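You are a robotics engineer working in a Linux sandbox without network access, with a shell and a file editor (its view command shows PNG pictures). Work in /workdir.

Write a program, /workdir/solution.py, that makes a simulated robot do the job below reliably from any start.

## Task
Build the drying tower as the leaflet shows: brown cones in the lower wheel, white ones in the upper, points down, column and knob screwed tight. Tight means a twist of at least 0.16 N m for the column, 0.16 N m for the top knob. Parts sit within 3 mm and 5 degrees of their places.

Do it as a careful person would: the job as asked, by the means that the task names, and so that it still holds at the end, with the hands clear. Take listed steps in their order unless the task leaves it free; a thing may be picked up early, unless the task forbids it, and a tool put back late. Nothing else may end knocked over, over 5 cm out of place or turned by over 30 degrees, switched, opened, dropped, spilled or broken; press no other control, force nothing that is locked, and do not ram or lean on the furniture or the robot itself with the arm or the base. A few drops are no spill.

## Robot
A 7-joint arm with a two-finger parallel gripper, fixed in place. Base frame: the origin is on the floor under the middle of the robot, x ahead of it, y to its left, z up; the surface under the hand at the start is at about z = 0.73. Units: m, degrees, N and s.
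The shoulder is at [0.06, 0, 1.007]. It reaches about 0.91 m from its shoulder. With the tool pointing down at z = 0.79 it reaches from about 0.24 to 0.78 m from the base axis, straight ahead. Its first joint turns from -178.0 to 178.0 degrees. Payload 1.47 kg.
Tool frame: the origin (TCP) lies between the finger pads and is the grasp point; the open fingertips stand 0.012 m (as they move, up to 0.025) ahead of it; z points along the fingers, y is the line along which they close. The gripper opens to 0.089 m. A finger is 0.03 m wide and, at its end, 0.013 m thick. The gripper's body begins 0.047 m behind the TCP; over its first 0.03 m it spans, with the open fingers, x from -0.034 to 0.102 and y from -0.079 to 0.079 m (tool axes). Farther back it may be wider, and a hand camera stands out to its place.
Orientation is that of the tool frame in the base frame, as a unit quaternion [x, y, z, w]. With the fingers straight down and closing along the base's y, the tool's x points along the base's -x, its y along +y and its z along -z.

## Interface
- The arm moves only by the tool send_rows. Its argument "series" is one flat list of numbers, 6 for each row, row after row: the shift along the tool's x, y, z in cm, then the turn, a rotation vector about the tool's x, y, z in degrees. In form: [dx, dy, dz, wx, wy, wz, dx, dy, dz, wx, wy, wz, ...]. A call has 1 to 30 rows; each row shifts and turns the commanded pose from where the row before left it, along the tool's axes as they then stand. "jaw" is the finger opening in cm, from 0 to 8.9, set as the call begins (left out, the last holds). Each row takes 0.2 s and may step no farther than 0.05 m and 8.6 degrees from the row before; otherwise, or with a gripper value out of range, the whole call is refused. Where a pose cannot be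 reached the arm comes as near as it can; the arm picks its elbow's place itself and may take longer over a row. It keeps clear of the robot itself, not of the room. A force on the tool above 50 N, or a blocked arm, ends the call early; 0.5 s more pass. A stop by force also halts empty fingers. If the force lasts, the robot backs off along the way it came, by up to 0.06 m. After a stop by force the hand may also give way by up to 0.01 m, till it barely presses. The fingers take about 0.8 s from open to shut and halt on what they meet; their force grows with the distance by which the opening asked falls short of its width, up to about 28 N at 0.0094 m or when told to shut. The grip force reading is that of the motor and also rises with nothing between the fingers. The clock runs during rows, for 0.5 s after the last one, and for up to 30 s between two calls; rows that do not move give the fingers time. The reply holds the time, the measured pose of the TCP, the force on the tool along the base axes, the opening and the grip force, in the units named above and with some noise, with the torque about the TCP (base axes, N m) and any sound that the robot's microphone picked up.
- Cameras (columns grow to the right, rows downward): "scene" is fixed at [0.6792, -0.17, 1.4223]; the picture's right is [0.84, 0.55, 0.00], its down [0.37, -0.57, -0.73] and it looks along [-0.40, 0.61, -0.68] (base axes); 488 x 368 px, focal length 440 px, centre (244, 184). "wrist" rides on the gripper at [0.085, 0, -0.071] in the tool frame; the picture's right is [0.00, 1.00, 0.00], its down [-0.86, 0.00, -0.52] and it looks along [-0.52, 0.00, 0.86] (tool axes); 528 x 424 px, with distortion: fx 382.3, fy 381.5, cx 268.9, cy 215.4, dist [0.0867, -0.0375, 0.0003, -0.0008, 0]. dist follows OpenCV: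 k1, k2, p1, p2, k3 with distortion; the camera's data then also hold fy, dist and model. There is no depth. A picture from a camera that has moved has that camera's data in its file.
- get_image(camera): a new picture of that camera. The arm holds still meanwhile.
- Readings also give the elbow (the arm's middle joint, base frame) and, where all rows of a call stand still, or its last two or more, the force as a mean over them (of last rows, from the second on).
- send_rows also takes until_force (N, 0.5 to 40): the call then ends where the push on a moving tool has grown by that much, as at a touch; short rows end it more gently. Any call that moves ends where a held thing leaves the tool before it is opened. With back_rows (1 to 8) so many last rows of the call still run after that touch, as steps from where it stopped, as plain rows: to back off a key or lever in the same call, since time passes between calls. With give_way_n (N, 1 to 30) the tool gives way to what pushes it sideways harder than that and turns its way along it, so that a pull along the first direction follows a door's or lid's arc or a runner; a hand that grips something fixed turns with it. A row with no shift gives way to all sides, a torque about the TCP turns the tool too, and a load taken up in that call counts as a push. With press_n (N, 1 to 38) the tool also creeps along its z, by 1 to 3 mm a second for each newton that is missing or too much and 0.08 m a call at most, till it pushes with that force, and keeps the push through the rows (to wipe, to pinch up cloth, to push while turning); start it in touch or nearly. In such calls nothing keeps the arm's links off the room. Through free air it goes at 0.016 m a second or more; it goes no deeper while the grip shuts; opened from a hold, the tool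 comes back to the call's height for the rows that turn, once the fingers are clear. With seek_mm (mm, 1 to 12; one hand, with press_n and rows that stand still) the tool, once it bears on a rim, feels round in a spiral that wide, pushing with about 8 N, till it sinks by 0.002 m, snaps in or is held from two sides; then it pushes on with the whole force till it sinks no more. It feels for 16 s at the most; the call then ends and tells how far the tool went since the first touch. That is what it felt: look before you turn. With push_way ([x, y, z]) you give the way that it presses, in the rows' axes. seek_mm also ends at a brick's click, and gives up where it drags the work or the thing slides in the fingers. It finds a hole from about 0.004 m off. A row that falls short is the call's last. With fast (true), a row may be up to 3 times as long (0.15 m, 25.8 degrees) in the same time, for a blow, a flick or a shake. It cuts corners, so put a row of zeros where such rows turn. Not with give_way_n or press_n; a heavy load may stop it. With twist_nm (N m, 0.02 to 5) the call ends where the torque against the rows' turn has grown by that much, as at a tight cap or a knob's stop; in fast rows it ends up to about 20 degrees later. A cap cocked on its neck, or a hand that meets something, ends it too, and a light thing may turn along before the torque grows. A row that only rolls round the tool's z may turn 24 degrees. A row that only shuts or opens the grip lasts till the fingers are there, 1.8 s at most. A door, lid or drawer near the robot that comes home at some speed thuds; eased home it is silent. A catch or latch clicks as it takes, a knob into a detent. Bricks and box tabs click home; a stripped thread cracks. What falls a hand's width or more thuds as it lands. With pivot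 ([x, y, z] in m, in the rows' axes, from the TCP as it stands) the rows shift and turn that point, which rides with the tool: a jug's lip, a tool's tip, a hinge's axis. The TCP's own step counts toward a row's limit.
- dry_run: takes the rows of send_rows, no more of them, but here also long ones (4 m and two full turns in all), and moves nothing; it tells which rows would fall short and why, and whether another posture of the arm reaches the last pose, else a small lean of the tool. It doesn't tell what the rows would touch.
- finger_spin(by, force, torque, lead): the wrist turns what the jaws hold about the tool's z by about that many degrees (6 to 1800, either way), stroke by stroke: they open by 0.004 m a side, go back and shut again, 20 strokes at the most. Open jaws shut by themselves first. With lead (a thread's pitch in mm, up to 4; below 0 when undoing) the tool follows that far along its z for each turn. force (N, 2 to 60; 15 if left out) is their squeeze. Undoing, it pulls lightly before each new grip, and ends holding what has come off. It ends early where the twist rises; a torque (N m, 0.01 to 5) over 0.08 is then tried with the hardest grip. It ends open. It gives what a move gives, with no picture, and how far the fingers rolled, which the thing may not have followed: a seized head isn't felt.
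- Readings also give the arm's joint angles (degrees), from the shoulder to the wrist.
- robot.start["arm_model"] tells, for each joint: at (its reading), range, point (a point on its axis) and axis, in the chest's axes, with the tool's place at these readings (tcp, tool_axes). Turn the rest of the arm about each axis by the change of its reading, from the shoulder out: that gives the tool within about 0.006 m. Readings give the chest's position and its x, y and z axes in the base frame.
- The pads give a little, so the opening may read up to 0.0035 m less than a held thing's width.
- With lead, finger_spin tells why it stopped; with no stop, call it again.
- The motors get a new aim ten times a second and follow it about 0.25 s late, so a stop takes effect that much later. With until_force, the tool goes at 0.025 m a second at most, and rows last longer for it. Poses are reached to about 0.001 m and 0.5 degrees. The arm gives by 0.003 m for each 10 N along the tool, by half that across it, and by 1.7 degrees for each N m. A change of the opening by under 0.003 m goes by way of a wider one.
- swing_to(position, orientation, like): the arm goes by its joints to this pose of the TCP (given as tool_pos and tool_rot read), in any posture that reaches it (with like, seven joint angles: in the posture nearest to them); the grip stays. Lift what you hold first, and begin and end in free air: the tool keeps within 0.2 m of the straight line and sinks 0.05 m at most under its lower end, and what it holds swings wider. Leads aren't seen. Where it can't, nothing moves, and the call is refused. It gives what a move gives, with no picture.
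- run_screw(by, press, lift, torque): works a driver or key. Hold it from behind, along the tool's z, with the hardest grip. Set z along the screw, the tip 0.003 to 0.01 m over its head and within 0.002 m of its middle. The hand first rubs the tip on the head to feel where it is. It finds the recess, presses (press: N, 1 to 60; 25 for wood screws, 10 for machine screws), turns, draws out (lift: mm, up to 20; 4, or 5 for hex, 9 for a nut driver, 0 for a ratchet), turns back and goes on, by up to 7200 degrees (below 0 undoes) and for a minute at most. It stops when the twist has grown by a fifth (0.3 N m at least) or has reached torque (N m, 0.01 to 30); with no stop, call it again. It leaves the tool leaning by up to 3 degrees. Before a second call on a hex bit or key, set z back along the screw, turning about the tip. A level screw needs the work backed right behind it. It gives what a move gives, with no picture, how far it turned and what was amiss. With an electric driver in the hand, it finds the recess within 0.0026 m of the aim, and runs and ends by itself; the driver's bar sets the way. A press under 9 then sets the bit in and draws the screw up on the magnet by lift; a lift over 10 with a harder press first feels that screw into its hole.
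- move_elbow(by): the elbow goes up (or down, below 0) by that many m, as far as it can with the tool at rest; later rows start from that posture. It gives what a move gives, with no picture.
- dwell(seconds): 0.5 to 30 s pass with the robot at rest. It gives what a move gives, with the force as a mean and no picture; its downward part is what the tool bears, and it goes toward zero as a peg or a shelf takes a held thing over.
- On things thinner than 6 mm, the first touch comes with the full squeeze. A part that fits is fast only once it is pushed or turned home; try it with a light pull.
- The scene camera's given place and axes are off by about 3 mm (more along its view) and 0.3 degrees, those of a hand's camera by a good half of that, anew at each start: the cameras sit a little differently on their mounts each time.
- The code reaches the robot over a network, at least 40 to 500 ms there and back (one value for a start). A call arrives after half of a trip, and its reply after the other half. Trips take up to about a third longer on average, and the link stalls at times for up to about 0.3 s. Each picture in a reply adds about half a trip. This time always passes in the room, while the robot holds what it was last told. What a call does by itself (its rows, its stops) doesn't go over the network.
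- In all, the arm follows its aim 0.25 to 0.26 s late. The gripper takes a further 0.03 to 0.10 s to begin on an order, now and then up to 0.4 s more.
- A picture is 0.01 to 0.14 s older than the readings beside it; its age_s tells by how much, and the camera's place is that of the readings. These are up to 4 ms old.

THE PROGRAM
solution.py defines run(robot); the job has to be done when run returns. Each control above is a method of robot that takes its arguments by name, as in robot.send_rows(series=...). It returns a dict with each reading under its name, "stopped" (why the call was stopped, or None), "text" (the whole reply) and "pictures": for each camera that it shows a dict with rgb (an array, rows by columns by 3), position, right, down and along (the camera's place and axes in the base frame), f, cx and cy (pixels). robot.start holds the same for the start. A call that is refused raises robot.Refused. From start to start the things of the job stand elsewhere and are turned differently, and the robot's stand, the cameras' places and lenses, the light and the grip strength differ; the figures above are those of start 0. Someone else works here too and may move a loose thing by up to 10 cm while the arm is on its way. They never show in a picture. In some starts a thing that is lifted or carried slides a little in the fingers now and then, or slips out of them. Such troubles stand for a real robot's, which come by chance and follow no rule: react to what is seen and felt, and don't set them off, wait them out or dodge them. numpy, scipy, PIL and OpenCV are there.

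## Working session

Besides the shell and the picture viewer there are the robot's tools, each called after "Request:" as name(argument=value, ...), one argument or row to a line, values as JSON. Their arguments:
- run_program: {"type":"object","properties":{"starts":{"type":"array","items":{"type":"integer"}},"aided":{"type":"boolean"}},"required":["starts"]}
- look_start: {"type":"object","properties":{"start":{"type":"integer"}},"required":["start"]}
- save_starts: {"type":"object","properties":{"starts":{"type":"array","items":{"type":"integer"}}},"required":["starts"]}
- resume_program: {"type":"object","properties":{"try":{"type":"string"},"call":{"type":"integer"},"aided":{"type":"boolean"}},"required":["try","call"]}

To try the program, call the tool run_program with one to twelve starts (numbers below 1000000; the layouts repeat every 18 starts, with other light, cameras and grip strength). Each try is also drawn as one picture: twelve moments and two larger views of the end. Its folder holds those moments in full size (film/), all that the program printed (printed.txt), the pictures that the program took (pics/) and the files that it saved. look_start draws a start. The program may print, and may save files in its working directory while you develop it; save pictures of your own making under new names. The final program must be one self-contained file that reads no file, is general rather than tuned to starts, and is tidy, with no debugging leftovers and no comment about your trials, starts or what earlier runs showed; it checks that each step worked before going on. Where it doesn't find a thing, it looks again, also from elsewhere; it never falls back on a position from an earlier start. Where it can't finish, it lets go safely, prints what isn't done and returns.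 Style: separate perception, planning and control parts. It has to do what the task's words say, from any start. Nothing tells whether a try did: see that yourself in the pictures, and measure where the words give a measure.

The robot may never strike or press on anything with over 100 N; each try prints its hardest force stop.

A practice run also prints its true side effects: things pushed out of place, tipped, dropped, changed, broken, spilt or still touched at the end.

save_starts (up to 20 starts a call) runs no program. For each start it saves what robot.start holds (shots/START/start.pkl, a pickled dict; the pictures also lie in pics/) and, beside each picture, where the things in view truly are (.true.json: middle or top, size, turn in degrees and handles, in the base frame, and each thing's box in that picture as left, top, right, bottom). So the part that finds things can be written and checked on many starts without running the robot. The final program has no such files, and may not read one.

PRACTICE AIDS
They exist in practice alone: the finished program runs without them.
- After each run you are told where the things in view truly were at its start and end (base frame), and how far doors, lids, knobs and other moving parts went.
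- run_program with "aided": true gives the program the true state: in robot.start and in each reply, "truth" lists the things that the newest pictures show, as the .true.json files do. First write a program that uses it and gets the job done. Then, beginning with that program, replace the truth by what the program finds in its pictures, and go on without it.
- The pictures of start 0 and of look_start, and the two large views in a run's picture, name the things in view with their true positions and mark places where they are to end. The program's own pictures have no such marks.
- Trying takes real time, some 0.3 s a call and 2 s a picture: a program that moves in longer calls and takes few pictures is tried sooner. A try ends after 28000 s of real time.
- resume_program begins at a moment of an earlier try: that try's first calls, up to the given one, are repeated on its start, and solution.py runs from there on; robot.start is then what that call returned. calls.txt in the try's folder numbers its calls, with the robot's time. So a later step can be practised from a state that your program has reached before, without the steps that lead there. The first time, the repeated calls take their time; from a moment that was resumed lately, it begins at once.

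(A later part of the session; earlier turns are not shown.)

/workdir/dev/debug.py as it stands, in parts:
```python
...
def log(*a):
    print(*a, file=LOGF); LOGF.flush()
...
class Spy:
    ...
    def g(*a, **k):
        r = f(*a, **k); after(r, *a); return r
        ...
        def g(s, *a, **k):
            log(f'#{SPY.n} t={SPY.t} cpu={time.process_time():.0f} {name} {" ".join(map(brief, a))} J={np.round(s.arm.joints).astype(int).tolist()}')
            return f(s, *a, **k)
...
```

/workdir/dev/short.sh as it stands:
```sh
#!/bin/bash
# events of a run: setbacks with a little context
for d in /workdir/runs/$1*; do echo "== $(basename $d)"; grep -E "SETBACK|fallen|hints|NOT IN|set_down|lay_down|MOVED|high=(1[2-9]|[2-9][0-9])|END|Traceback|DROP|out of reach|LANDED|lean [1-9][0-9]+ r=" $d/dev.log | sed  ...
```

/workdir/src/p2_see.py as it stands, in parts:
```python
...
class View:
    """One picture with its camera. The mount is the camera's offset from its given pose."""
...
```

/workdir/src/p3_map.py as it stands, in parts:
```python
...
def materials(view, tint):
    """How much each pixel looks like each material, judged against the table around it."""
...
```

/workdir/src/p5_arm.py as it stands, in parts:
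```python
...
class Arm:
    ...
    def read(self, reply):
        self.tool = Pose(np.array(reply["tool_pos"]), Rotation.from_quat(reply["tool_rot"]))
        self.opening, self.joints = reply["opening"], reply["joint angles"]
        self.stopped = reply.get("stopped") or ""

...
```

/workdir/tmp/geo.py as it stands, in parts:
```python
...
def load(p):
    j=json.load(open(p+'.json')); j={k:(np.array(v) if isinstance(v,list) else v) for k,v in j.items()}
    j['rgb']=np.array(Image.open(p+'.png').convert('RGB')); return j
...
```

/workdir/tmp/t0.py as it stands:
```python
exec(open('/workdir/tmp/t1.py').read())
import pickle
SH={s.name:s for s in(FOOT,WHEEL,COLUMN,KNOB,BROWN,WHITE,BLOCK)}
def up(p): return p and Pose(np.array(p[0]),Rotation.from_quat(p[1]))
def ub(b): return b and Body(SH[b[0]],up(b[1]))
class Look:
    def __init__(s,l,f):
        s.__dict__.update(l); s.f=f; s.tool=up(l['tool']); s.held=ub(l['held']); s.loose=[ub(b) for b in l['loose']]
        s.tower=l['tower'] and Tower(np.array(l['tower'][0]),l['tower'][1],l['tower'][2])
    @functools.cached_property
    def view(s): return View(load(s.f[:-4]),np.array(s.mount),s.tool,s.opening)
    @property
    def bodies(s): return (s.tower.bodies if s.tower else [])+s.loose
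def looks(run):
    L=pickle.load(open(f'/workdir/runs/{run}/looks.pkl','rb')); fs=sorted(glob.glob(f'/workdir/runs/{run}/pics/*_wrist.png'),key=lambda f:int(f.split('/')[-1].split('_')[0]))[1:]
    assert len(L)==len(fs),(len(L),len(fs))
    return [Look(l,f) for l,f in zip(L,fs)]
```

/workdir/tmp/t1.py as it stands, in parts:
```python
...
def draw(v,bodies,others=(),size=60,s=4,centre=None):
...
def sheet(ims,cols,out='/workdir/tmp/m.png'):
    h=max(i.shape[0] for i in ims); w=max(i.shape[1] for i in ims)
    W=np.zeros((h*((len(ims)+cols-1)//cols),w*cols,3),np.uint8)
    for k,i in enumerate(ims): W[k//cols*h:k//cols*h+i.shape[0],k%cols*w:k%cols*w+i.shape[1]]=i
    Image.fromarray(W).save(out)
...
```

Request:
run_program(
  starts=[37,38,41,43],
  aided=true,
)

```text
start 37: the program ran to its end; ended at 1831 s after 646 calls; force stops 0; side effects: none; picture: runs/030_start37/film.png
truly, at the start (base frame, m): tower foot middle [0.422, 0.397, 0.765], turned 44.0 degrees; cone wheel middle [0.186, 0.464, 0.75], turned -124.0 degrees; cone wheel middle [0.23, 0.728, 0.75], turned 163.0 degrees; brown cone middle [0.507, 0.267, 0.78], turned -22.0 degrees; brown cone middle [0.542, 0.252, 0.78], turned -22.0 degrees; brown cone middle [0.578, 0.238, 0.78], turned -22.0 degrees; brown cone middle [0.613, 0.224, 0.78], turned -22.0 degrees; brown cone middle [0.648, 0.209, 0.78], turned -22.0 degrees; white cone middle [0.524, 0.308, 0.78], turned -22.0 degrees; white cone middle [0.559, 0.294, 0.78], turned -22.0 degrees; white cone middle [0.595, 0.28, 0.78], turned -22.0 degrees; white cone middle [0.63, 0.265, 0.78], turned -22.0 degrees; white cone middle [0.665, 0.251, 0.78], turned -22.0 degrees; column middle [0.287, 0.616, 0.786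], turned -71.0 degrees; top knob middle [0.329, 0.248, 0.741], turned -8.0 degrees; carrying block middle [0.586, 0.259, 0.745], turned -22.0 degrees
truly, at the end (base frame, m): tower foot middle [0.422, 0.397, 0.765], turned 44.0 degrees; cone wheel middle [0.422, 0.396, 0.872], turned -172.0 degrees; cone wheel middle [0.422, 0.396, 0.77], turned 119.0 degrees; brown cone middle [0.417, 0.351, 0.795], turned 6.0 degrees; brown cone middle [0.399, 0.437, 0.795], turned 44.0 degrees; brown cone middle [0.464, 0.377, 0.795], turned -19.0 degrees; brown cone middle [0.377, 0.387, 0.795], turned 12.0 degrees; brown cone middle [0.453, 0.431, 0.795], turned 52.0 degrees; white cone middle [0.414, 0.35, 0.897], turned 0.0 degrees; white cone middle [0.385, 0.326, 0.735], turned -122.0 degrees; white cone middle [0.401, 0.438, 0.897], turned 27.0 degrees; white cone middle [0.377, 0.39, 0.897], turned 18.0 degrees; white cone middle [0.455, 0.429, 0.897], turned 48.0 degrees; top knob middle [0.422, 0.397, 0.904], turned 12.0 degrees; leaflet middle [0.598, 0.6, 0.863], turned -34.0 degrees; carrying block middle [0.586, 0.258, 0.745], turned -22.0 degrees
RESULT the fingers met something on their way to the white cone

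start 38: the program ran to its end; ended at 1451 s after 488 calls; force stops 0; side effects: none; picture: runs/030_start38/film.png
truly, at the start (base frame, m): tower foot middle [0.338, 0.488, 0.765], turned -110.0 degrees; cone wheel middle [0.08, 0.537, 0.75], turned -38.0 degrees; cone wheel middle [0.202, 0.658, 0.75], turned -136.0 degrees; brown cone middle [0.43, 0.361, 0.78], turned -59.0 degrees; brown cone middle [0.449, 0.328, 0.78], turned -59.0 degrees; brown cone middle [0.469, 0.295, 0.78], turned -59.0 degrees; brown cone middle [0.488, 0.263, 0.78], turned -59.0 degrees; brown cone middle [0.508, 0.23, 0.78], turned -59.0 degrees; white cone middle [0.468, 0.384, 0.78], turned -59.0 degrees; white cone middle [0.488, 0.351, 0.78], turned -59.0 degrees; white cone middle [0.507, 0.318, 0.78], turned -59.0 degrees; white cone middle [0.527, 0.286, 0.78], turned -59.0 degrees; white cone middle [0.546, 0.253, 0.78], turned -59.0 degrees; column middle [0.014, 0.742, 0.786], turned -34.0 degrees; top knob middle [0.42, 0.607, 0.741], turned 95.0 degrees; carrying block middle [0.488, 0.307, 0.745], turned -59.0 degrees
truly, at the end (base frame, m): tower foot middle [0.338, 0.488, 0.765], turned -110.0 degrees; cone wheel middle [0.338, 0.488, 0.872], turned -84.0 degrees; cone wheel middle [0.338, 0.488, 0.77], turned -155.0 degrees; brown cone middle [0.344, 0.442, 0.795], turned -66.0 degrees; white cone middle [0.361, 0.528, 0.897], turned -42.0 degrees; white cone middle [0.344, 0.442, 0.897], turned -35.0 degrees; white cone middle [0.384, 0.478, 0.897], turned -34.0 degrees; white cone middle [0.297, 0.469, 0.897], turned -18.0 degrees; white cone middle [0.307, 0.522, 0.897], turned -27.0 degrees; top knob middle [0.338, 0.488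, 0.904], turned -39.0 degrees; carrying block middle [0.488, 0.307, 0.745], turned -59.0 degrees; leaflet middle [0.492, 0.774, 0.863], turned -46.0 degrees
RESULT built

start 41: the program ran to its end; ended at 2042 s after 710 calls; force stops 0; side effects: none; picture: runs/030_start41/film.png
truly, at the start (base frame, m): tower foot middle [0.284, 0.549, 0.765], turned -69.0 degrees; cone wheel middle [0.063, 0.5, 0.75], turned 110.0 degrees; cone wheel middle [0.117, 0.7, 0.75], turned 29.0 degrees; brown cone middle [0.335, 0.327, 0.78], turned -16.0 degrees; brown cone middle [0.372, 0.316, 0.78], turned -16.0 degrees; brown cone middle [0.408, 0.306, 0.78], turned -16.0 degrees; brown cone middle [0.445, 0.295, 0.78], turned -16.0 degrees; brown cone middle [0.481, 0.284, 0.78], turned -16.0 degrees; white cone middle [0.348, 0.37, 0.78], turned -16.0 degrees; white cone middle [0.385, 0.36, 0.78], turned -16.0 degrees; white cone middle [0.421, 0.349, 0.78], turned -16.0 degrees; white cone middle [0.494, 0.328, 0.78], turned -16.0 degrees; column middle [-0.117, 0.651, 0.786], turned -61.0 degrees; top knob middle [-0.046, 0.728, 0.741], turned 102.0 degrees; carrying block middle [0.415, 0.327, 0.745], turned -16.0 degrees
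truly, at the end (base frame, m): tower foot middle [0.285, 0.549, 0.765], turned -70.0 degrees; cone wheel middle [0.284, 0.549, 0.872], turned 68.0 degrees; cone wheel middle [0.285, 0.549, 0.77], turned -5.0 degrees; brown cone middle [0.245, 0.526, 0.795], turned -36.0 degrees; brown cone middle [0.25, 0.58, 0.795], turned 61.0 degrees; brown cone middle [0.302, 0.591, 0.795], turned 62.0 degrees; white cone middle [0.348, 0.37, 0.78], turned 3.0 degrees; white cone middle [0.25, 0.579, 0.897], turned -20.0 degrees; white cone middle [0.246, 0.525, 0.897], turned 81.0 degrees; white cone middle [0.296, 0.505, 0.897], turned 13.0 degrees; white cone middle [0.302, 0.592, 0.897], turned -2.0 degrees; top knob middle [0.285, 0.549, 0.904], turned 81.0 degrees; leaflet middle [0.455, 0.745, 0.863], turned -53.0 degrees; carrying block middle [0.415, 0.327, 0.745], turned -16.0 degrees
RESULT the fingers met something on their way to the white cone

start 43: the program ran to its end; ended at 1289 s after 425 calls; force stops 0; side effects: none; picture: runs/030_start43/film.png
truly, at the start (base frame, m): tower foot middle [0.203, 0.311, 0.765], turned -74.0 degrees; cone wheel middle [0.079, 0.577, 0.75], turned -126.0 degrees; cone wheel middle [0.186, 0.679, 0.75], turned -133.0 degrees; brown cone middle [0.349, 0.417, 0.78], turned -22.0 degrees; brown cone middle [0.384, 0.403, 0.78], turned -22.0 degrees; brown cone middle [0.419, 0.389, 0.78], turned -22.0 degrees; brown cone middle [0.455, 0.375, 0.78], turned -22.0 degrees; brown cone middle [0.49, 0.361, 0.78], turned -22.0 degrees; white cone middle [0.365, 0.459, 0.78], turned -22.0 degrees; white cone middle [0.4, 0.445, 0.78], turned -22.0 degrees; white cone middle [0.436, 0.431, 0.78],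 turned -22.0 degrees; white cone middle [0.471, 0.417, 0.78], turned -22.0 degrees; white cone middle [0.506, 0.403, 0.78], turned -22.0 degrees; column middle [-0.086, 0.641, 0.786], turned -67.0 degrees; top knob middle [0.115, 0.43, 0.741], turned 38.0 degrees; carrying block middle [0.427, 0.41, 0.745], turned -22.0 degrees
truly, at the end (base frame, m): tower foot middle [0.203, 0.311, 0.765], turned -74.0 degrees; cone wheel middle [0.203, 0.311, 0.872], turned -149.0 degrees; cone wheel middle [0.203, 0.312, 0.77], turned -151.0 degrees; brown cone middle [0.249, 0.306, 0.795], turned -64.0 degrees; brown cone middle [0.211, 0.267, 0.795], turned 20.0 degrees; white cone middle [0.365, 0.459, 0.78], turned -22.0 degrees; white cone middle [0.4, 0.445, 0.78], turned -22.0 degrees; white cone middle [0.436, 0.431, 0.78], turned -22.0 degrees; white cone middle [0.23, 0.341, 0.881], turned -76.0 degrees; white cone middle [0.221, 0.353, 0.897], turned 4.0 degrees; top knob middle [0.203, 0.311, 0.904], turned 12.0 degrees; carrying block middle [0.427, 0.41, 0.745], turned -22.0 degrees
RESULT the arm fell short of its aim
```

```bash
cd /workdir; dev/short.sh 030
```

```text
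== 030_start37
  DROP brown cone(0.48@28 z88) lean 0 at row 7/23 tower 0.185
#121 !!! SETBACK deliberate drop
  hints cpu=75 brown cone(0.48@28 z38) lean 2
  fallen brown cone(0.48@27 z42) lean 0 share 0.92 err [-0.3 -0.5  0. ] lean 0.0/0
  DROP knob(0.40@41 z86) lean 0 at row 3/11 tower 0.143
#232 !!! SETBACK deliberate drop
  hints cpu=129 knob(0.47@53 z20) lean 84
  fallen knob(0.47@53 z11) lean 0 share 0.83 err [-0.7 -1.   0.1] lean 0.0/0
#263 set_down 6 seats lean 0
  DROP white cone(0.47@40 z169) lean 0 at row 12/15 tower 0.096
#374 !!! SETBACK deliberate drop
  hints cpu=202 white cone(0.71@41 z44) lean 155 white cone(0.78@42 z39) lean 28
  fallen white cone(0.70@51 z35) lean 136 share 0.34 err [  49.7  114.2 -132.5] lean 136.4/0
  fallen white cone(0.71@44 z6) lean 90 share 0.56 err [ 45.  191.  -44.2] lean 89.8/0
#411 take white cone(0.71@44 z6) lean 90 r=0.708 roll=97 pitch=-10
#419 !!! SETBACK the fingers met something on their way to the white cone
  hints cpu=263 white cone(0.46@46 z31) lean 128 white cone(0.83@33 z33) lean 39
  fallen white cone(0.46@45 z5) lean 88 share 0.77 err [-1.  -0.5 -0.3] lean 87.7/88
#457 !!! SETBACK the white cone cannot be gripped where it is
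  hints cpu=322 white cone(0.71@42 z38) lean 161 white cone(0.78@42 z40) lean 25 white cone(0.46@46 z28) lean 128
  fallen white cone(0.74@42 z47) lean 148 share 0.43 err [ 158.5   65.1 -120. ] lean 147.8/0
  fallen white cone(0.73@39 z6) lean 90 share 0.51 err [ 177.6   27.7 -161.1] lean 89.9/0
#497 take white cone(0.73@39 z6) lean 90 r=0.735 roll=-70 pitch=20
#504 !!! SETBACK the fingers met something on their way to the white cone
  hints cpu=373 white cone(0.70@62 z34) lean 31
  fallen white cone(0.71@57 z42) lean 172 share 0.37 err [  44.4  160.5 -124.6] lean 171.7/0
  fallen white cone(0.71@49 z6) lean 90 share 0.49 err [  66.9  104.4 -160.9] lean 90.1/0
#537 take white cone(0.71@49 z6) lean 90 r=0.702 roll=98 pitch=0
#543 !!! SETBACK the fingers met something on their way to the white cone
  hints cpu=423 white cone(0.76@63 z44) lean 22 white cone(0.46@46 z33) lean 130
  fallen white cone(0.71@56 z37) lean 141 share 0.32 err [  -0.9  155.6 -130.4] lean 141.4/0
  fallen white cone(0.71@48 z42) lean 164 share 0.41 err [  77.9  102.9 -125. ] lean 164.3/0
  fallen white cone(0.71@47 z6) lean 90 share 0.55 err [  92.4   89.9 -161.2] lean 89.8/0
#591 take white cone(0.71@47 z6) lean 90 r=0.708 roll=95 pitch=-10
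#597 !!! SETBACK the fingers met something on their way to the white cone
  hints cpu=506 white cone(0.72@42 z40) lean 17 white cone(0.76@33 z36) lean 150 white cone(0.79@42 z42) lean 27
  fallen white cone(0.71@48 z6) lean 90 share 0.53 err [  85.2   95.2 -161.1] lean 89.8/0
  fallen white cone(0.71@48 z6) lean 90 share 0.56 err [  77.1  100.5 -161.1] lean 89.8/0
#638 take white cone(0.71@48 z6) lean 90 r=0.705 roll=-82 pitch=0
#643 !!! SETBACK the fingers met something on their way to the white cone
END #646 t=1830.5 done=13 cpu=558
== 030_start38
#52 set_down 6 seats lean 0
  DROP column(0.70@87 z71) lean 0 at row 4/10 tower 0.324
#55 !!! SETBACK deliberate drop
  hints cpu=39 column(0.70@87 z56) lean 0 column(0.78@75 z121) lean 0 column(0.75@55 z56) lean 0
  fallen column(0.70@87 z56) lean 0 share 0.57 err [0.5 0.3 0.3] lean 0.0/0
  DROP brown cone(0.60@52 z86) lean 0 at row 6/10 tower 0.092
#110 !!! SETBACK deliberate half slip
#111 lay_down 
  hints cpu=87 brown cone(0.65@13 z42) lean 160
  fallen brown cone(0.64@14 z42) lean 0 share 0.87 err [0.4 0.7 0. ] lean 0.0/0
  DROP brown cone(0.56@46 z132) lean 0 at row 6/14 tower 0.139
#167 !!! SETBACK deliberate drop
  hints cpu=125 brown cone(0.60@49 z3) lean 88
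  fallen brown cone(0.60@49 z5) lean 88 share 0.83 err [ 0.1 -0.4 -0.3] lean 88.2/88
#187 take brown cone(0.60@49 z5) lean 88 r=0.623 roll=36 pitch=-10
  held brown cone at [-67.5   0.   37.6] MOVED [0.3 0.  0.7] turn [-0.   0.6 -0. ] o=0.0117 err [0.4 0.  0.1] lean 0.4/1
  DROP brown cone(0.51@37 z101) lean 0 at row 2/15 tower 0.219
#217 !!! SETBACK deliberate drop
  hints cpu=185 brown cone(0.51@37 z73) lean 1
  fallen brown cone(0.51@37 z73) lean 0 share 0.84 err [-0.   0.7  1.4] lean 0.0/0
  held wheel at [ 0.8 -0.  50.8] MOVED [ 0. -0. -1.] turn [ 0.   0.  -0.8] o=0.0317 err [ 0.5 -0.4 -0.5] lean 0.3/0 yaw 0.5
  lowered high=37.6 r=0.561 roll=-18 pitch=0 off [ 0.9 -0.8  0. ]
END #488 t=1450.7 done=14 cpu=283
== 030_start41
  held wheel at [-1.4  0.  50.3] MOVED [ 0.   0.  -1.5] turn [-0.   0.  -0.1] o=0.0311 err [-0.2 -0.6  1.3] lean 0.3/0 yaw 0.0
#176 !!! SETBACK the fingers did not close on the wheel
  hints cpu=89 wheel(0.50@90 z20) lean 0 wheel(0.59@68 z80) lean 0
  fallen wheel(0.50@90 z20) lean 0 share 0.85 err [-1.1  0.2  0. ] lean 0.0/0 yaw -0.4
  DROP wheel(0.50@90 z50) lean 0 at row 0/14 tower 0.228
#228 !!! SETBACK deliberate half slip
#228 lay_down 
  hints cpu=127 wheel(0.64@87 z20) lean 0 wheel(0.59@68 z80) lean 0 wheel(0.60@82 z145) lean 0
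  fallen wheel(0.64@88 z20) lean 0 share 0.85 err [-0.2  0.5  0. ] lean 0.0/0 yaw 0.1
  held wheel at [-0.3  0.  55.1] MOVED [0. 0. 3.] turn [ 0.   0.  -0.3] o=0.0296 err [ 0.4 -0.7  1.8] lean 0.2/0 yaw 0.6
#300 set_down 6 seats lean 0
  DROP knob(0.74@98 z41) lean 0 at row 0/5 tower 0.375
#301 !!! SETBACK deliberate half slip
#302 lay_down 
  hints cpu=163 knob(0.59@68 z173) lean 92 knob(0.52@88 z14) lean 168
  fallen knob(0.59@68 z172) lean 86 share 0.17 err [209.   31.2 160.8] lean 85.8/0
  fallen knob(0.52@88 z11) lean 0 share 0.77 err [-0.5 -0.1  0.1] lean 0.0/0
  DROP white cone(0.61@59 z186) lean 0 at row 12/14 tower 0.094
#420 !!! SETBACK deliberate drop
  hints cpu=220 white cone(0.61@59 z41) lean 170 white cone(0.77@69 z28) lean 130 white cone(0.72@62 z36) lean 157
  fallen white cone(0.61@59 z42) lean 0 share 0.82 err [-0.6 -0.2  0. ] lean 0.0/0
  DROP white cone(0.47@52 z79) lean 0 at row 0/13 tower 0.190
#497 !!! SETBACK deliberate drop
  hints cpu=279 white cone(0.72@62 z38) lean 160 white cone(0.77@57 z40) lean 35 white cone(0.70@49 z40) lean 14
  fallen white cone(0.70@57 z6) lean 90 share 0.53 err [ 137.8    0.6 -161. ] lean 90.0/0
  fallen white cone(0.74@64 z6) lean 90 share 0.55 err [  84.2   72.7 -161.2] lean 89.7/0
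#547 take white cone(0.74@64 z6) lean 90 r=0.750 roll=59 pitch=20
#557 !!! SETBACK the fingers met something on their way to the white cone
  hints cpu=339 white cone(0.78@70 z13) lean 79 white cone(0.73@63 z37) lean 152
  fallen white cone(0.79@70 z6) lean 90 share 0.57 err [  31.4  145.2 -161.4] lean 89.5/0
#581 take white cone(0.79@70 z6) lean 90 r=0.774 roll=56 pitch=60
#589 !!! SETBACK the arm fell short of its aim
#597 take white cone(0.79@69 z6) lean 90 r=0.770 roll=57 pitch=50
#602 !!! SETBACK the fingers met something on their way to the white cone
  hints cpu=387 white cone(0.72@61 z37) lean 21 white cone(0.78@57 z40) lean 34
  fallen white cone(0.75@64 z6) lean 90 share 0.57 err [  86.3   82.7 -161.2] lean 89.8/0
  fallen white cone(0.77@66 z6) lean 90 share 0.56 err [  66.6  108.8 -161.3] lean 89.5/0
#645 take white cone(0.77@66 z6) lean 90 r=0.760 roll=59 pitch=30
#655 !!! SETBACK the fingers met something on their way to the white cone
  hints cpu=460 white cone(0.72@60 z40) lean 159 white cone(0.79@57 z39) lean 35
  fallen white cone(0.76@65 z6) lean 90 share 0.57 err [  79.7   95.3 -161.2] lean 89.8/0
  fallen white cone(0.77@66 z6) lean 90 share 0.56 err [  70.5  107.4 -161.3] lean 89.5/0
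#697 take white cone(0.77@66 z6) lean 90 r=0.761 roll=60 pitch=30
#707 !!! SETBACK the fingers met something on their way to the white cone
END #710 t=2041.7 done=13 cpu=501
== 030_start43
  NOT IN PLACE
  DROP brown cone(0.41@53 z87) lean 0 at row 12/19 tower 0.111
#158 !!! SETBACK deliberate drop
  hints cpu=77 brown cone(0.42@53 z45) lean 1
  fallen brown cone(0.42@53 z42) lean 0 share 0.86 err [-1.3  0.2  0. ] lean 0.0/0
  held wheel at [-0.4 -0.  51.2] MOVED [ 0.  -0.  -1.2] turn [-0.   0.1 -0. ] o=0.031 err [ 0.1 -0.4  0.3] lean 0.3/0 yaw -0.6
  lowered high=37.3 r=0.343 roll=-2 pitch=-0 off [-0.1  0.2  0. ]
  DROP white cone(0.44@42 z88) lean 0 at row 9/20 tower 0.187
#264 !!! SETBACK deliberate half slip
#265 lay_down 
  hints cpu=135 
  fallen white cone(0.43@28 z42) lean 0 share 0.69 err [-1. -0.  0.] lean 0.0/0
  DROP white cone(0.37@51 z186) lean 0 at row 14/22 tower 0.094
#318 !!! SETBACK deliberate drop
  hints cpu=168 white cone(0.30@76 z47) lean 150
  fallen white cone(0.31@76 z48) lean 28 share 0.32 err [ -89.6  -57.3 -119.2] lean 27.9/0
  fallen white cone(0.31@77 z48) lean 27 share 0.31 err [ -89.9  -56.1 -119.1] lean 27.0/0
  fallen white cone(0.35@34 z5) lean 89 share 0.65 err [ -4.7 -11.4  -0. ] lean 88.6/88
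  fallen white cone(0.36@35 z5) lean 88 share 0.80 err [-0.6 -0.1 -0.5] lean 87.9/88
#370 take white cone(0.36@35 z5) lean 88 r=0.333 roll=36 pitch=0
#378 set_down 24 seats lean 90
  fallen white cone(0.64@21 z5) lean 88 share 0.67 err [-0.8 -0.7  0.6] lean 88.1/88
#400 take white cone(0.64@21 z5) lean 88 r=0.635 roll=-97 pitch=-10
#412 !!! SETBACK the arm fell short of its aim
#412 set_down 7 seats lean 0
#414 !!! SETBACK the robot refused a call: it found no way there; nothing moved
#414 lay_down 
#415 !!! SETBACK the arm fell short of its aim
#415 set_down 7 seats lean 0
#416 !!! SETBACK the robot refused a call: it found no way there; nothing moved
#416 lay_down 
#417 !!! SETBACK the arm fell short of its aim
#417 set_down 7 seats lean 0
#418 !!! SETBACK the arm fell short of its aim
#418 lay_down 
#419 !!! SETBACK the arm fell short of its aim
#419 set_down 7 seats lean 0
#420 !!! SETBACK the arm fell short of its aim
#420 lay_down 
#421 !!! SETBACK the arm fell short of its aim
#424 !!! SETBACK the arm fell short of its aim
#425 !!! SETBACK the arm fell short of its aim
END #425 t=1289.1 done=10 cpu=315
```

```bash
cd /workdir; sed -n '/#400 t=/,$p' runs/030_start43/dev.log | cut -c1-330 | head -50; grep -B8 -A3 "#176 !!!" runs/030_start41/dev.log | cut -c1-250;  grep -B6 -A3 "#589 !!!" runs/030_start41/dev.log | cut -c1-350
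```

```text
#400 t=1166.1 cpu=250 take white cone(0.64@21 z5) lean 88 r=0.635 roll=-97 pitch=-10 J=[38, 35, -25, 84, 16, 64, 124]
  locate white cone share 0.90 moved [-0.   0.2  0. ] 0.0 err [-0.9 -0.5  0.6] lean 88.1/88
  locate white cone share 0.87 moved [0.4 0.7 0. ] 0.0 err [-0.5  0.1  0.6] lean 88.1/88
#410 t=1199.5 cpu=250 mount white cone J=[14, 43, 2, 85, 11, 51, 87]
    #411 send_rows p=[0.1753, 0.3214, 1.0052] F=[-1.0, 2.0, 0.3] o=0.0117 J=[81, -41, 25, 166, -72, 59, 123] []
    #412 send_rows p=[0.1751, 0.3218, 1.0045] F=[1.7, 0.3, -0.3] o=0.0117 J=[81, -41, 25, 166, -72, 59, 123] []
#412 !!! SETBACK the arm fell short of its aim
#412 t=1212.0 cpu=255 recover  J=[81, -41, 25, 166, -72, 59, 123]
#412 t=1212.0 cpu=255 set_down 7 seats lean 0 J=[81, -41, 25, 166, -72, 59, 123]
#414 !!! SETBACK the robot refused a call: it found no way there; nothing moved
#414 t=1231.1 cpu=273 lay_down  J=[87, -39, 19, 166, -74, 63, 124]
    #415 send_rows p=[0.1748, 0.3215, 1.0078] F=[-0.2, 0.0, 0.2] o=0.0117 J=[87, -40, 19, 166, -74, 63, 124] []
#415 !!! SETBACK the arm fell short of its aim
#415 t=1234.0 cpu=275 recover  J=[87, -40, 19, 166, -74, 63, 124]
#415 t=1234.0 cpu=275 set_down 7 seats lean 0 J=[87, -40, 19, 166, -74, 63, 124]
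#416 !!! SETBACK the robot refused a call: it found no way there; nothing moved
#416 t=1234.0 cpu=290 lay_down  J=[87, -40, 19, 166, -74, 63, 124]
    #417 send_rows p=[0.1748, 0.3217, 1.0085] F=[-0.3, 0.0, -0.6] o=0.0117 J=[87, -40, 19, 166, -74, 63, 123] []
#417 !!! SETBACK the arm fell short of its aim
#417 t=1251.9 cpu=292 recover  J=[87, -40, 19, 166, -74, 63, 123]
#417 t=1251.9 cpu=292 set_down 7 seats lean 0 J=[87, -40, 19, 166, -74, 63, 123]
#418 !!! SETBACK the arm fell short of its aim
#418 t=1264.7 cpu=303 lay_down  J=[113, -38, -2, 165, -80, 78, 126]
    #419 send_rows p=[0.1742, 0.3215, 1.0105] F=[-0.1, -0.5, -0.7] o=0.0117 J=[112, -38, -2, 165, -80, 78, 126] []
#419 !!! SETBACK the arm fell short of its aim
#419 t=1267.2 cpu=305 withdraw  J=[112, -38, -2, 165, -80, 78, 126]
#419 t=1267.2 cpu=305 set_down 7 seats lean 0 J=[112, -38, -2, 165, -80, 78, 126]
#420 !!! SETBACK the arm fell short of its aim
#420 t=1278.0 cpu=314 lay_down  J=[122, -38, -10, 165, -83, 83, 127]
    #421 send_rows p=[0.1744, 0.3227, 1.0531] F=[0.7, 0.5, 0.4] o=0.0117 J=[121, -43, -8, 162, -80, 85, 119] []
#421 !!! SETBACK the arm fell short of its aim
    #424 send_rows p=[0.1731, 0.3219, 0.9519] F=[-0.9, -0.8, 0.5] o=0.0227 J=[121, -27, -11, 167, -85, 79, 140] []
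#424 !!! SETBACK the arm fell short of its aim
    #425 send_rows p=[0.1733, 0.3223, 1.0052] F=[0.1, 0.5, -0.7] o=0.0227 J=[121, -37, -10, 165, -82, 82, 128] []
#425 !!! SETBACK the arm fell short of its aim
END #425 t=1289.1 done=10 cpu=315
  held brown cone at [-0.1  0.  90.7] same o=0.0117 err [-1.2 -0.5  0.4] lean 0.2/0
  tower share 0.64 moved [0. 0. 0.] [-0.2  0. ] err [-1.1 -0.   0. ] lean 0.0/0 yaw -0.5
  lowered high=-0.2 r=0.557 roll=-40 pitch=-0 off [-0.4 -0.1  0. ]
  tower share 0.60 moved [0. 0. 0.] [-0.  0.] err [-1.1 -0.   0. ] lean 0.0/0 yaw -0.5
  seated brown cone share 0.82 dz 0.3 lean 0.4 err [-0.7 -0.4  0. ] lean 0.0/0
#165 t=476.6 cpu=67 take wheel(0.50@90 z20) lean 0 r=0.500 roll=0 pitch=0 J=[50, 22, 23, 103, -10, 57, 46]
  locate wheel share 0.81 moved [ 0.3 -0.2  0. ] 0.1 err [-0.6 -0.4  0. ] lean 0.0/0 yaw -0.3
  locate wheel share 0.66 moved [-0.1 -0.4  0. ] -0.2 err [-0.7 -0.8  0. ] lean 0.0/0 yaw -0.5
#176 !!! SETBACK the fingers did not close on the wheel
#178 t=502.0 cpu=69 recover  J=[53, 12, 39, 116, -10, 55, 7]
#178 t=502.0 cpu=69 survey    J=[53, 12, 39, 116, -10, 55, 7]
  surveyed True 3 carry(0.48@43 z0) knob(0.74@98 z0) foot(0.59@68 z0) missing ['wheel']
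#559 t=1590.5 cpu=328 survey    J=[48, 59, 22, 53, 0, 61, -66]
  surveyed True 3 carry(0.48@43 z0) foot(0.59@68 z0) missing ['white cone']
  hints cpu=339 white cone(0.78@70 z13) lean 79 white cone(0.73@63 z37) lean 152
#567 t=1604.5 cpu=339 look_for white cone(0.78@70 z13) lean 79 J=[27, -13, -2, 105, -1, 58, 1]
  fallen white cone(0.79@70 z6) lean 90 share 0.57 err [  31.4  145.2 -161.4] lean 89.5/0
#581 t=1651.5 cpu=358 take white cone(0.79@70 z6) lean 90 r=0.774 roll=56 pitch=60 J=[75, 47, -23, 47, 16, 88, 124]
#589 !!! SETBACK the arm fell short of its aim
#589 t=1687.6 cpu=362 recover  J=[34, 62, 28, 71, 49, 47, -114]
#589 t=1687.6 cpu=362 survey    J=[34, 62, 28, 71, 49, 47, -114]
  surveyed True 3 carry(0.48@43 z0) white(0.76@67 z5)lean90 foot(0.59@68 z0) missing []
```

View /workdir/runs/030_start43/film.png

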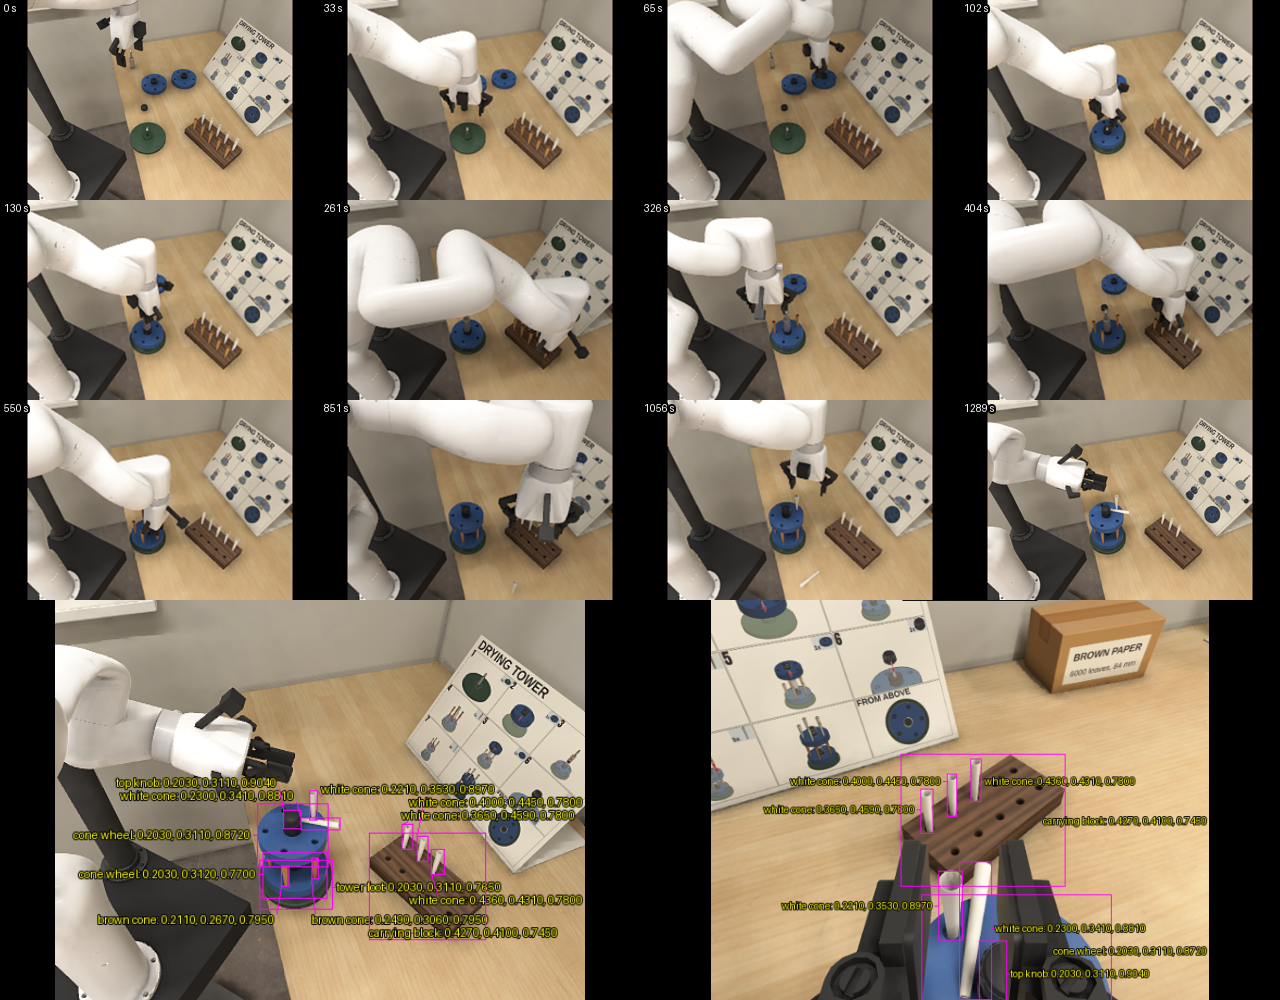

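```bash
cd /workdir; python - <<'E'
import pickle
s=pickle.load(open('shots/0/start.pkl','rb'))
print([j['range'] for j in s['arm_model']['joints']] if 'joints' in s['arm_model'] else s['arm_model'])
E
cat > tmp/x6.py <<'E'
exec(open('/workdir/tmp/t0.py').read())
ims=[]
for run,n in (('030_start37',411),('030_start41',547)):
    L=looks(run); k=[i for i,l in enumerate(L) if l.n>n][0]
    b=L[k].loose[-1]; V=L[k-4:k]
    for l in V[:2]:
        im=draw(l.view,[b],l.bodies,size=200,s=1); m=materials(l.view,l.tint)
        ims+=[im,(np.dstack([m['table'],m['pale'],m['pale']])*255).astype(np.uint8)]
sheet(ims,4)
E
python tmp/x6.py
```

```text
{'at': [69.81, -26.56, -0.85, 139.13, -0.41, 67.43, -110.81], 'range': [[-175.0, 175.0], [-116.0, 118.0], [-175.0, 175.0], [-3.0, 181.0], [-175.0, 175.0], [-95.0, 178.0], [-175.0, 175.0]], 'point': [[0.06, 0.0, 0.0], [0.06, 0.0, 0.0], [0.0148, -0.123, 0.2621], [0.0317, -0.0792, 0.2855], [0.1551, 0.2441, 0.2257], [0.1551, 0.2441, 0.2257], [0.1821, 0.3151, 0.1287]], 'axis': [[0.0, 0.0, 1.0], [-0.9385, 0.3452, 0.0], [-0.1544, -0.4197, 0.8944], [-0.9338, 0.3576, 0.0067], [0.3279, 0.8633, -0.3838], [-0.9349, 0.355, 0.0], [0.0, 0.0, -1.0]], 'slides': [False, False, False, False, False, False, False], 'tcp': [0.1821, 0.3151, -0.0211], 'tool_axes': [[-1.0, -0.0002, 0.0], [-0.0002, 1.0, 0.0], [0.0, 0.0, -1.0]]}
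```

View /workdir/tmp/m.png

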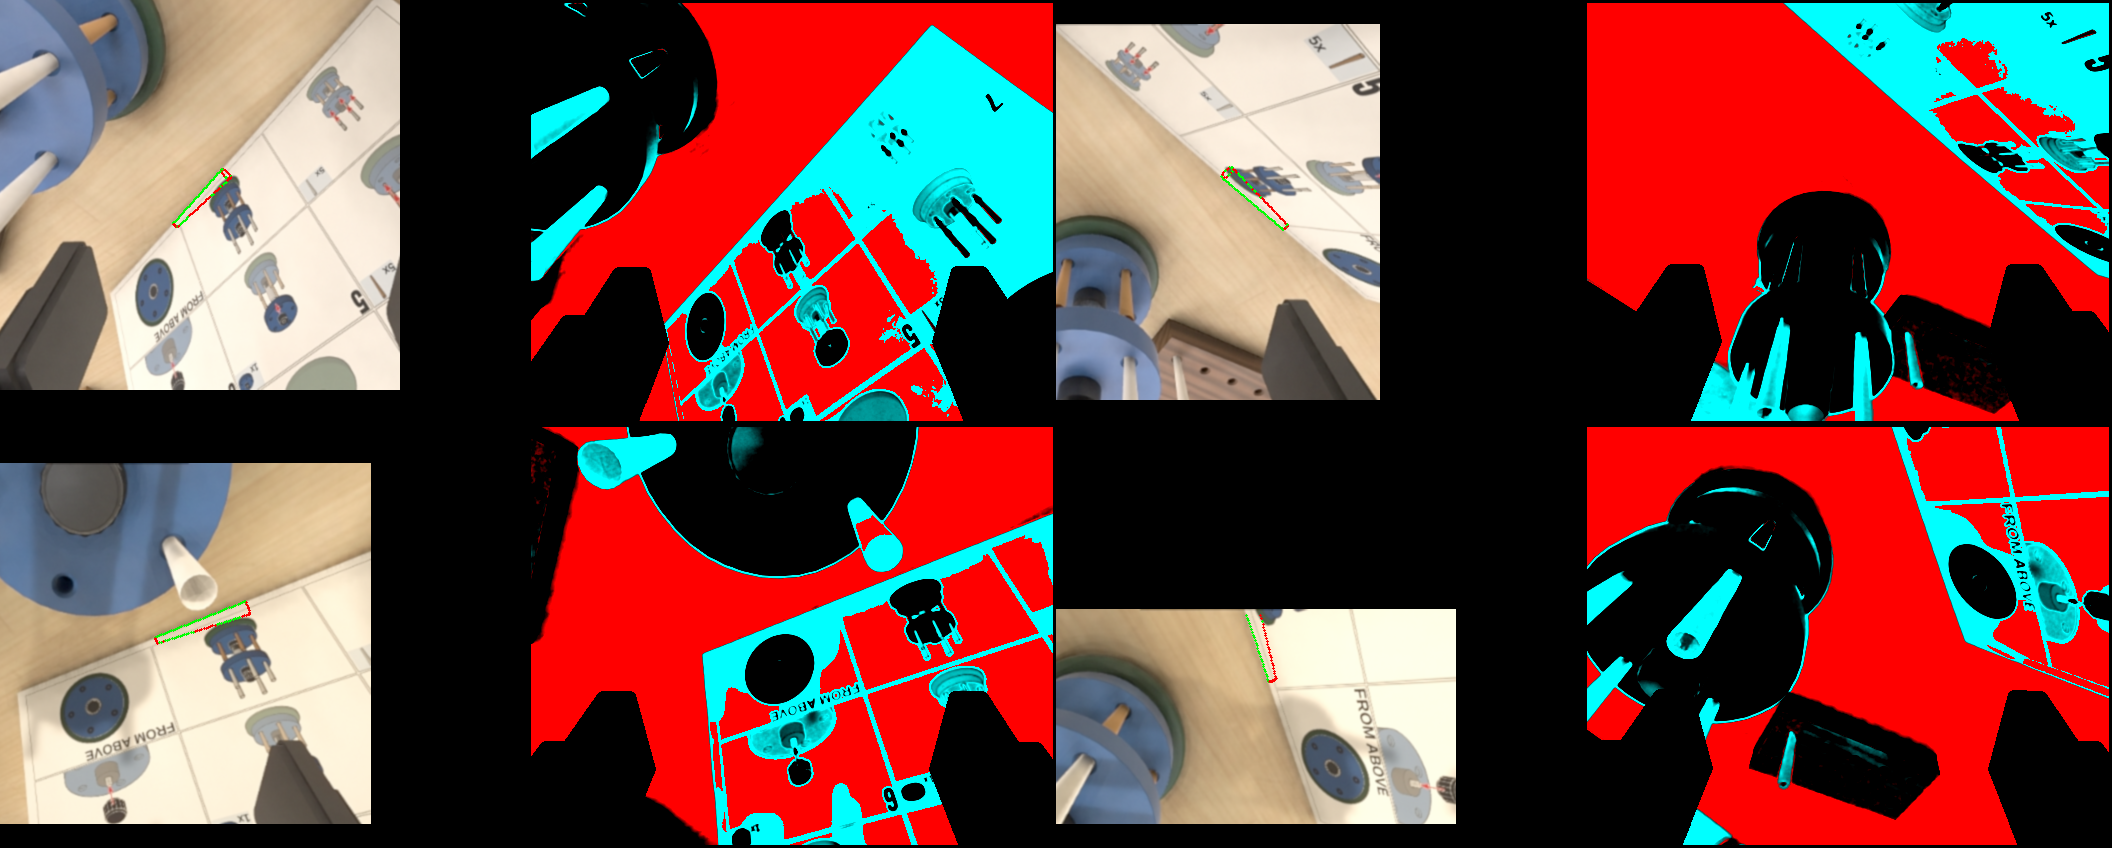

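```bash
cd /workdir; cat > tmp/x7.py <<'E'
exec(open('/workdir/tmp/t0.py').read())
ims=[]
for run in sorted(glob.glob('/workdir/runs/029*')+glob.glob('/workdir/runs/030*')):
    L=looks(run.split('/')[-1]); tint=L[8].tint
    best=sorted(L[:8],key=lambda l:-(l.view.image[...,0]>248).mean())[:1]
    for l in best:
        I=l.view.image; g=(I[...,0]>248)
        b=np.log(I[...,2]+4)-np.log(I[...,1]+4)-tint[1]
        print(run[-8:],np.round(tint,2).tolist(),f'{g.mean():.2f} green clipped {(I[...,1]>248).mean():.2f}',np.histogram(b[g],np.arange(-.1,.41,.05))[0]*100//max(g.sum(),1))
        c=cv2.applyColorMap(np.clip((b+.1)*510,0,255).astype(np.uint8),cv2.COLORMAP_JET)[...,::-1]*g[...,None]
        ims+=[cv2.resize(x.astype(np.uint8),None,fx=.6,fy=.6) for x in (I,c)]
sheet(ims,6)
for s in range(18):
    st=pickle.load(open(f'/workdir/shots/{s}/start.pkl','rb')); v=View(st['pictures']['wrist']); print(s,f'{(v.image[...,0]>248).mean():.2f}/{(v.image[...,1]>248).mean():.2f}',end='; ')
E
python tmp/x7.py
```

```text
_start36 [0.20999999344348907, -0.3499999940395355] 0.55 green clipped 0.05 [ 0  6 60 18  0  0  7  4  0  0]
_start39 [0.20999999344348907, -0.36000001430511475] 0.00 green clipped 0.00 [0 0 0 0 0 0 0 0 0 0]
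_start40 [0.07000000029802322, -0.23999999463558197] 0.00 green clipped 0.00 [0 0 0 0 0 0 0 0 0 0]
_start42 [0.20000000298023224, -0.3400000035762787] 0.16 green clipped 0.00 [ 0  0 88 10  0  0  0  0  0  0]
_start50 [0.17000000178813934, -0.33000001311302185] 0.00 green clipped 0.00 [  0   0   0   0   0   0   0 100   0   0]
_start53 [0.1899999976158142, -0.2800000011920929] 0.17 green clipped 0.00 [ 0 31 67  0  0  0  0  0  0  0]
_start37 [0.1899999976158142, -0.28999999165534973] 0.30 green clipped 0.00 [ 0  6 89  3  0  0  0  0  0  0]
_start38 [0.17000000178813934, -0.3100000023841858] 0.00 green clipped 0.00 [0 0 0 0 0 0 0 0 0 0]
_start41 [0.20999999344348907, -0.3799999952316284] 0.06 green clipped 0.00 [ 0  0  0  0  0  3 96  0  0  0]
_start43 [0.18000000715255737, -0.3100000023841858] 0.27 green clipped 0.00 [ 0  0 86  9  0  1  2  0  0  0]
0 0.00/0.00; 1 0.00/0.00; 2 0.00/0.00; 3 0.00/0.00; 4 0.00/0.00; 5 0.00/0.00; 6 0.07/0.01; 7 0.11/0.00; 8 0.05/0.00; 9 0.09/0.00; 10 0.00/0.00; 11 0.23/0.00; 12 0.15/0.01; 13 0.08/0.00; 14 0.00/0.00; 15 0.09/0.00; 16 0.00/0.00; 17 0.19/0.00; 
```

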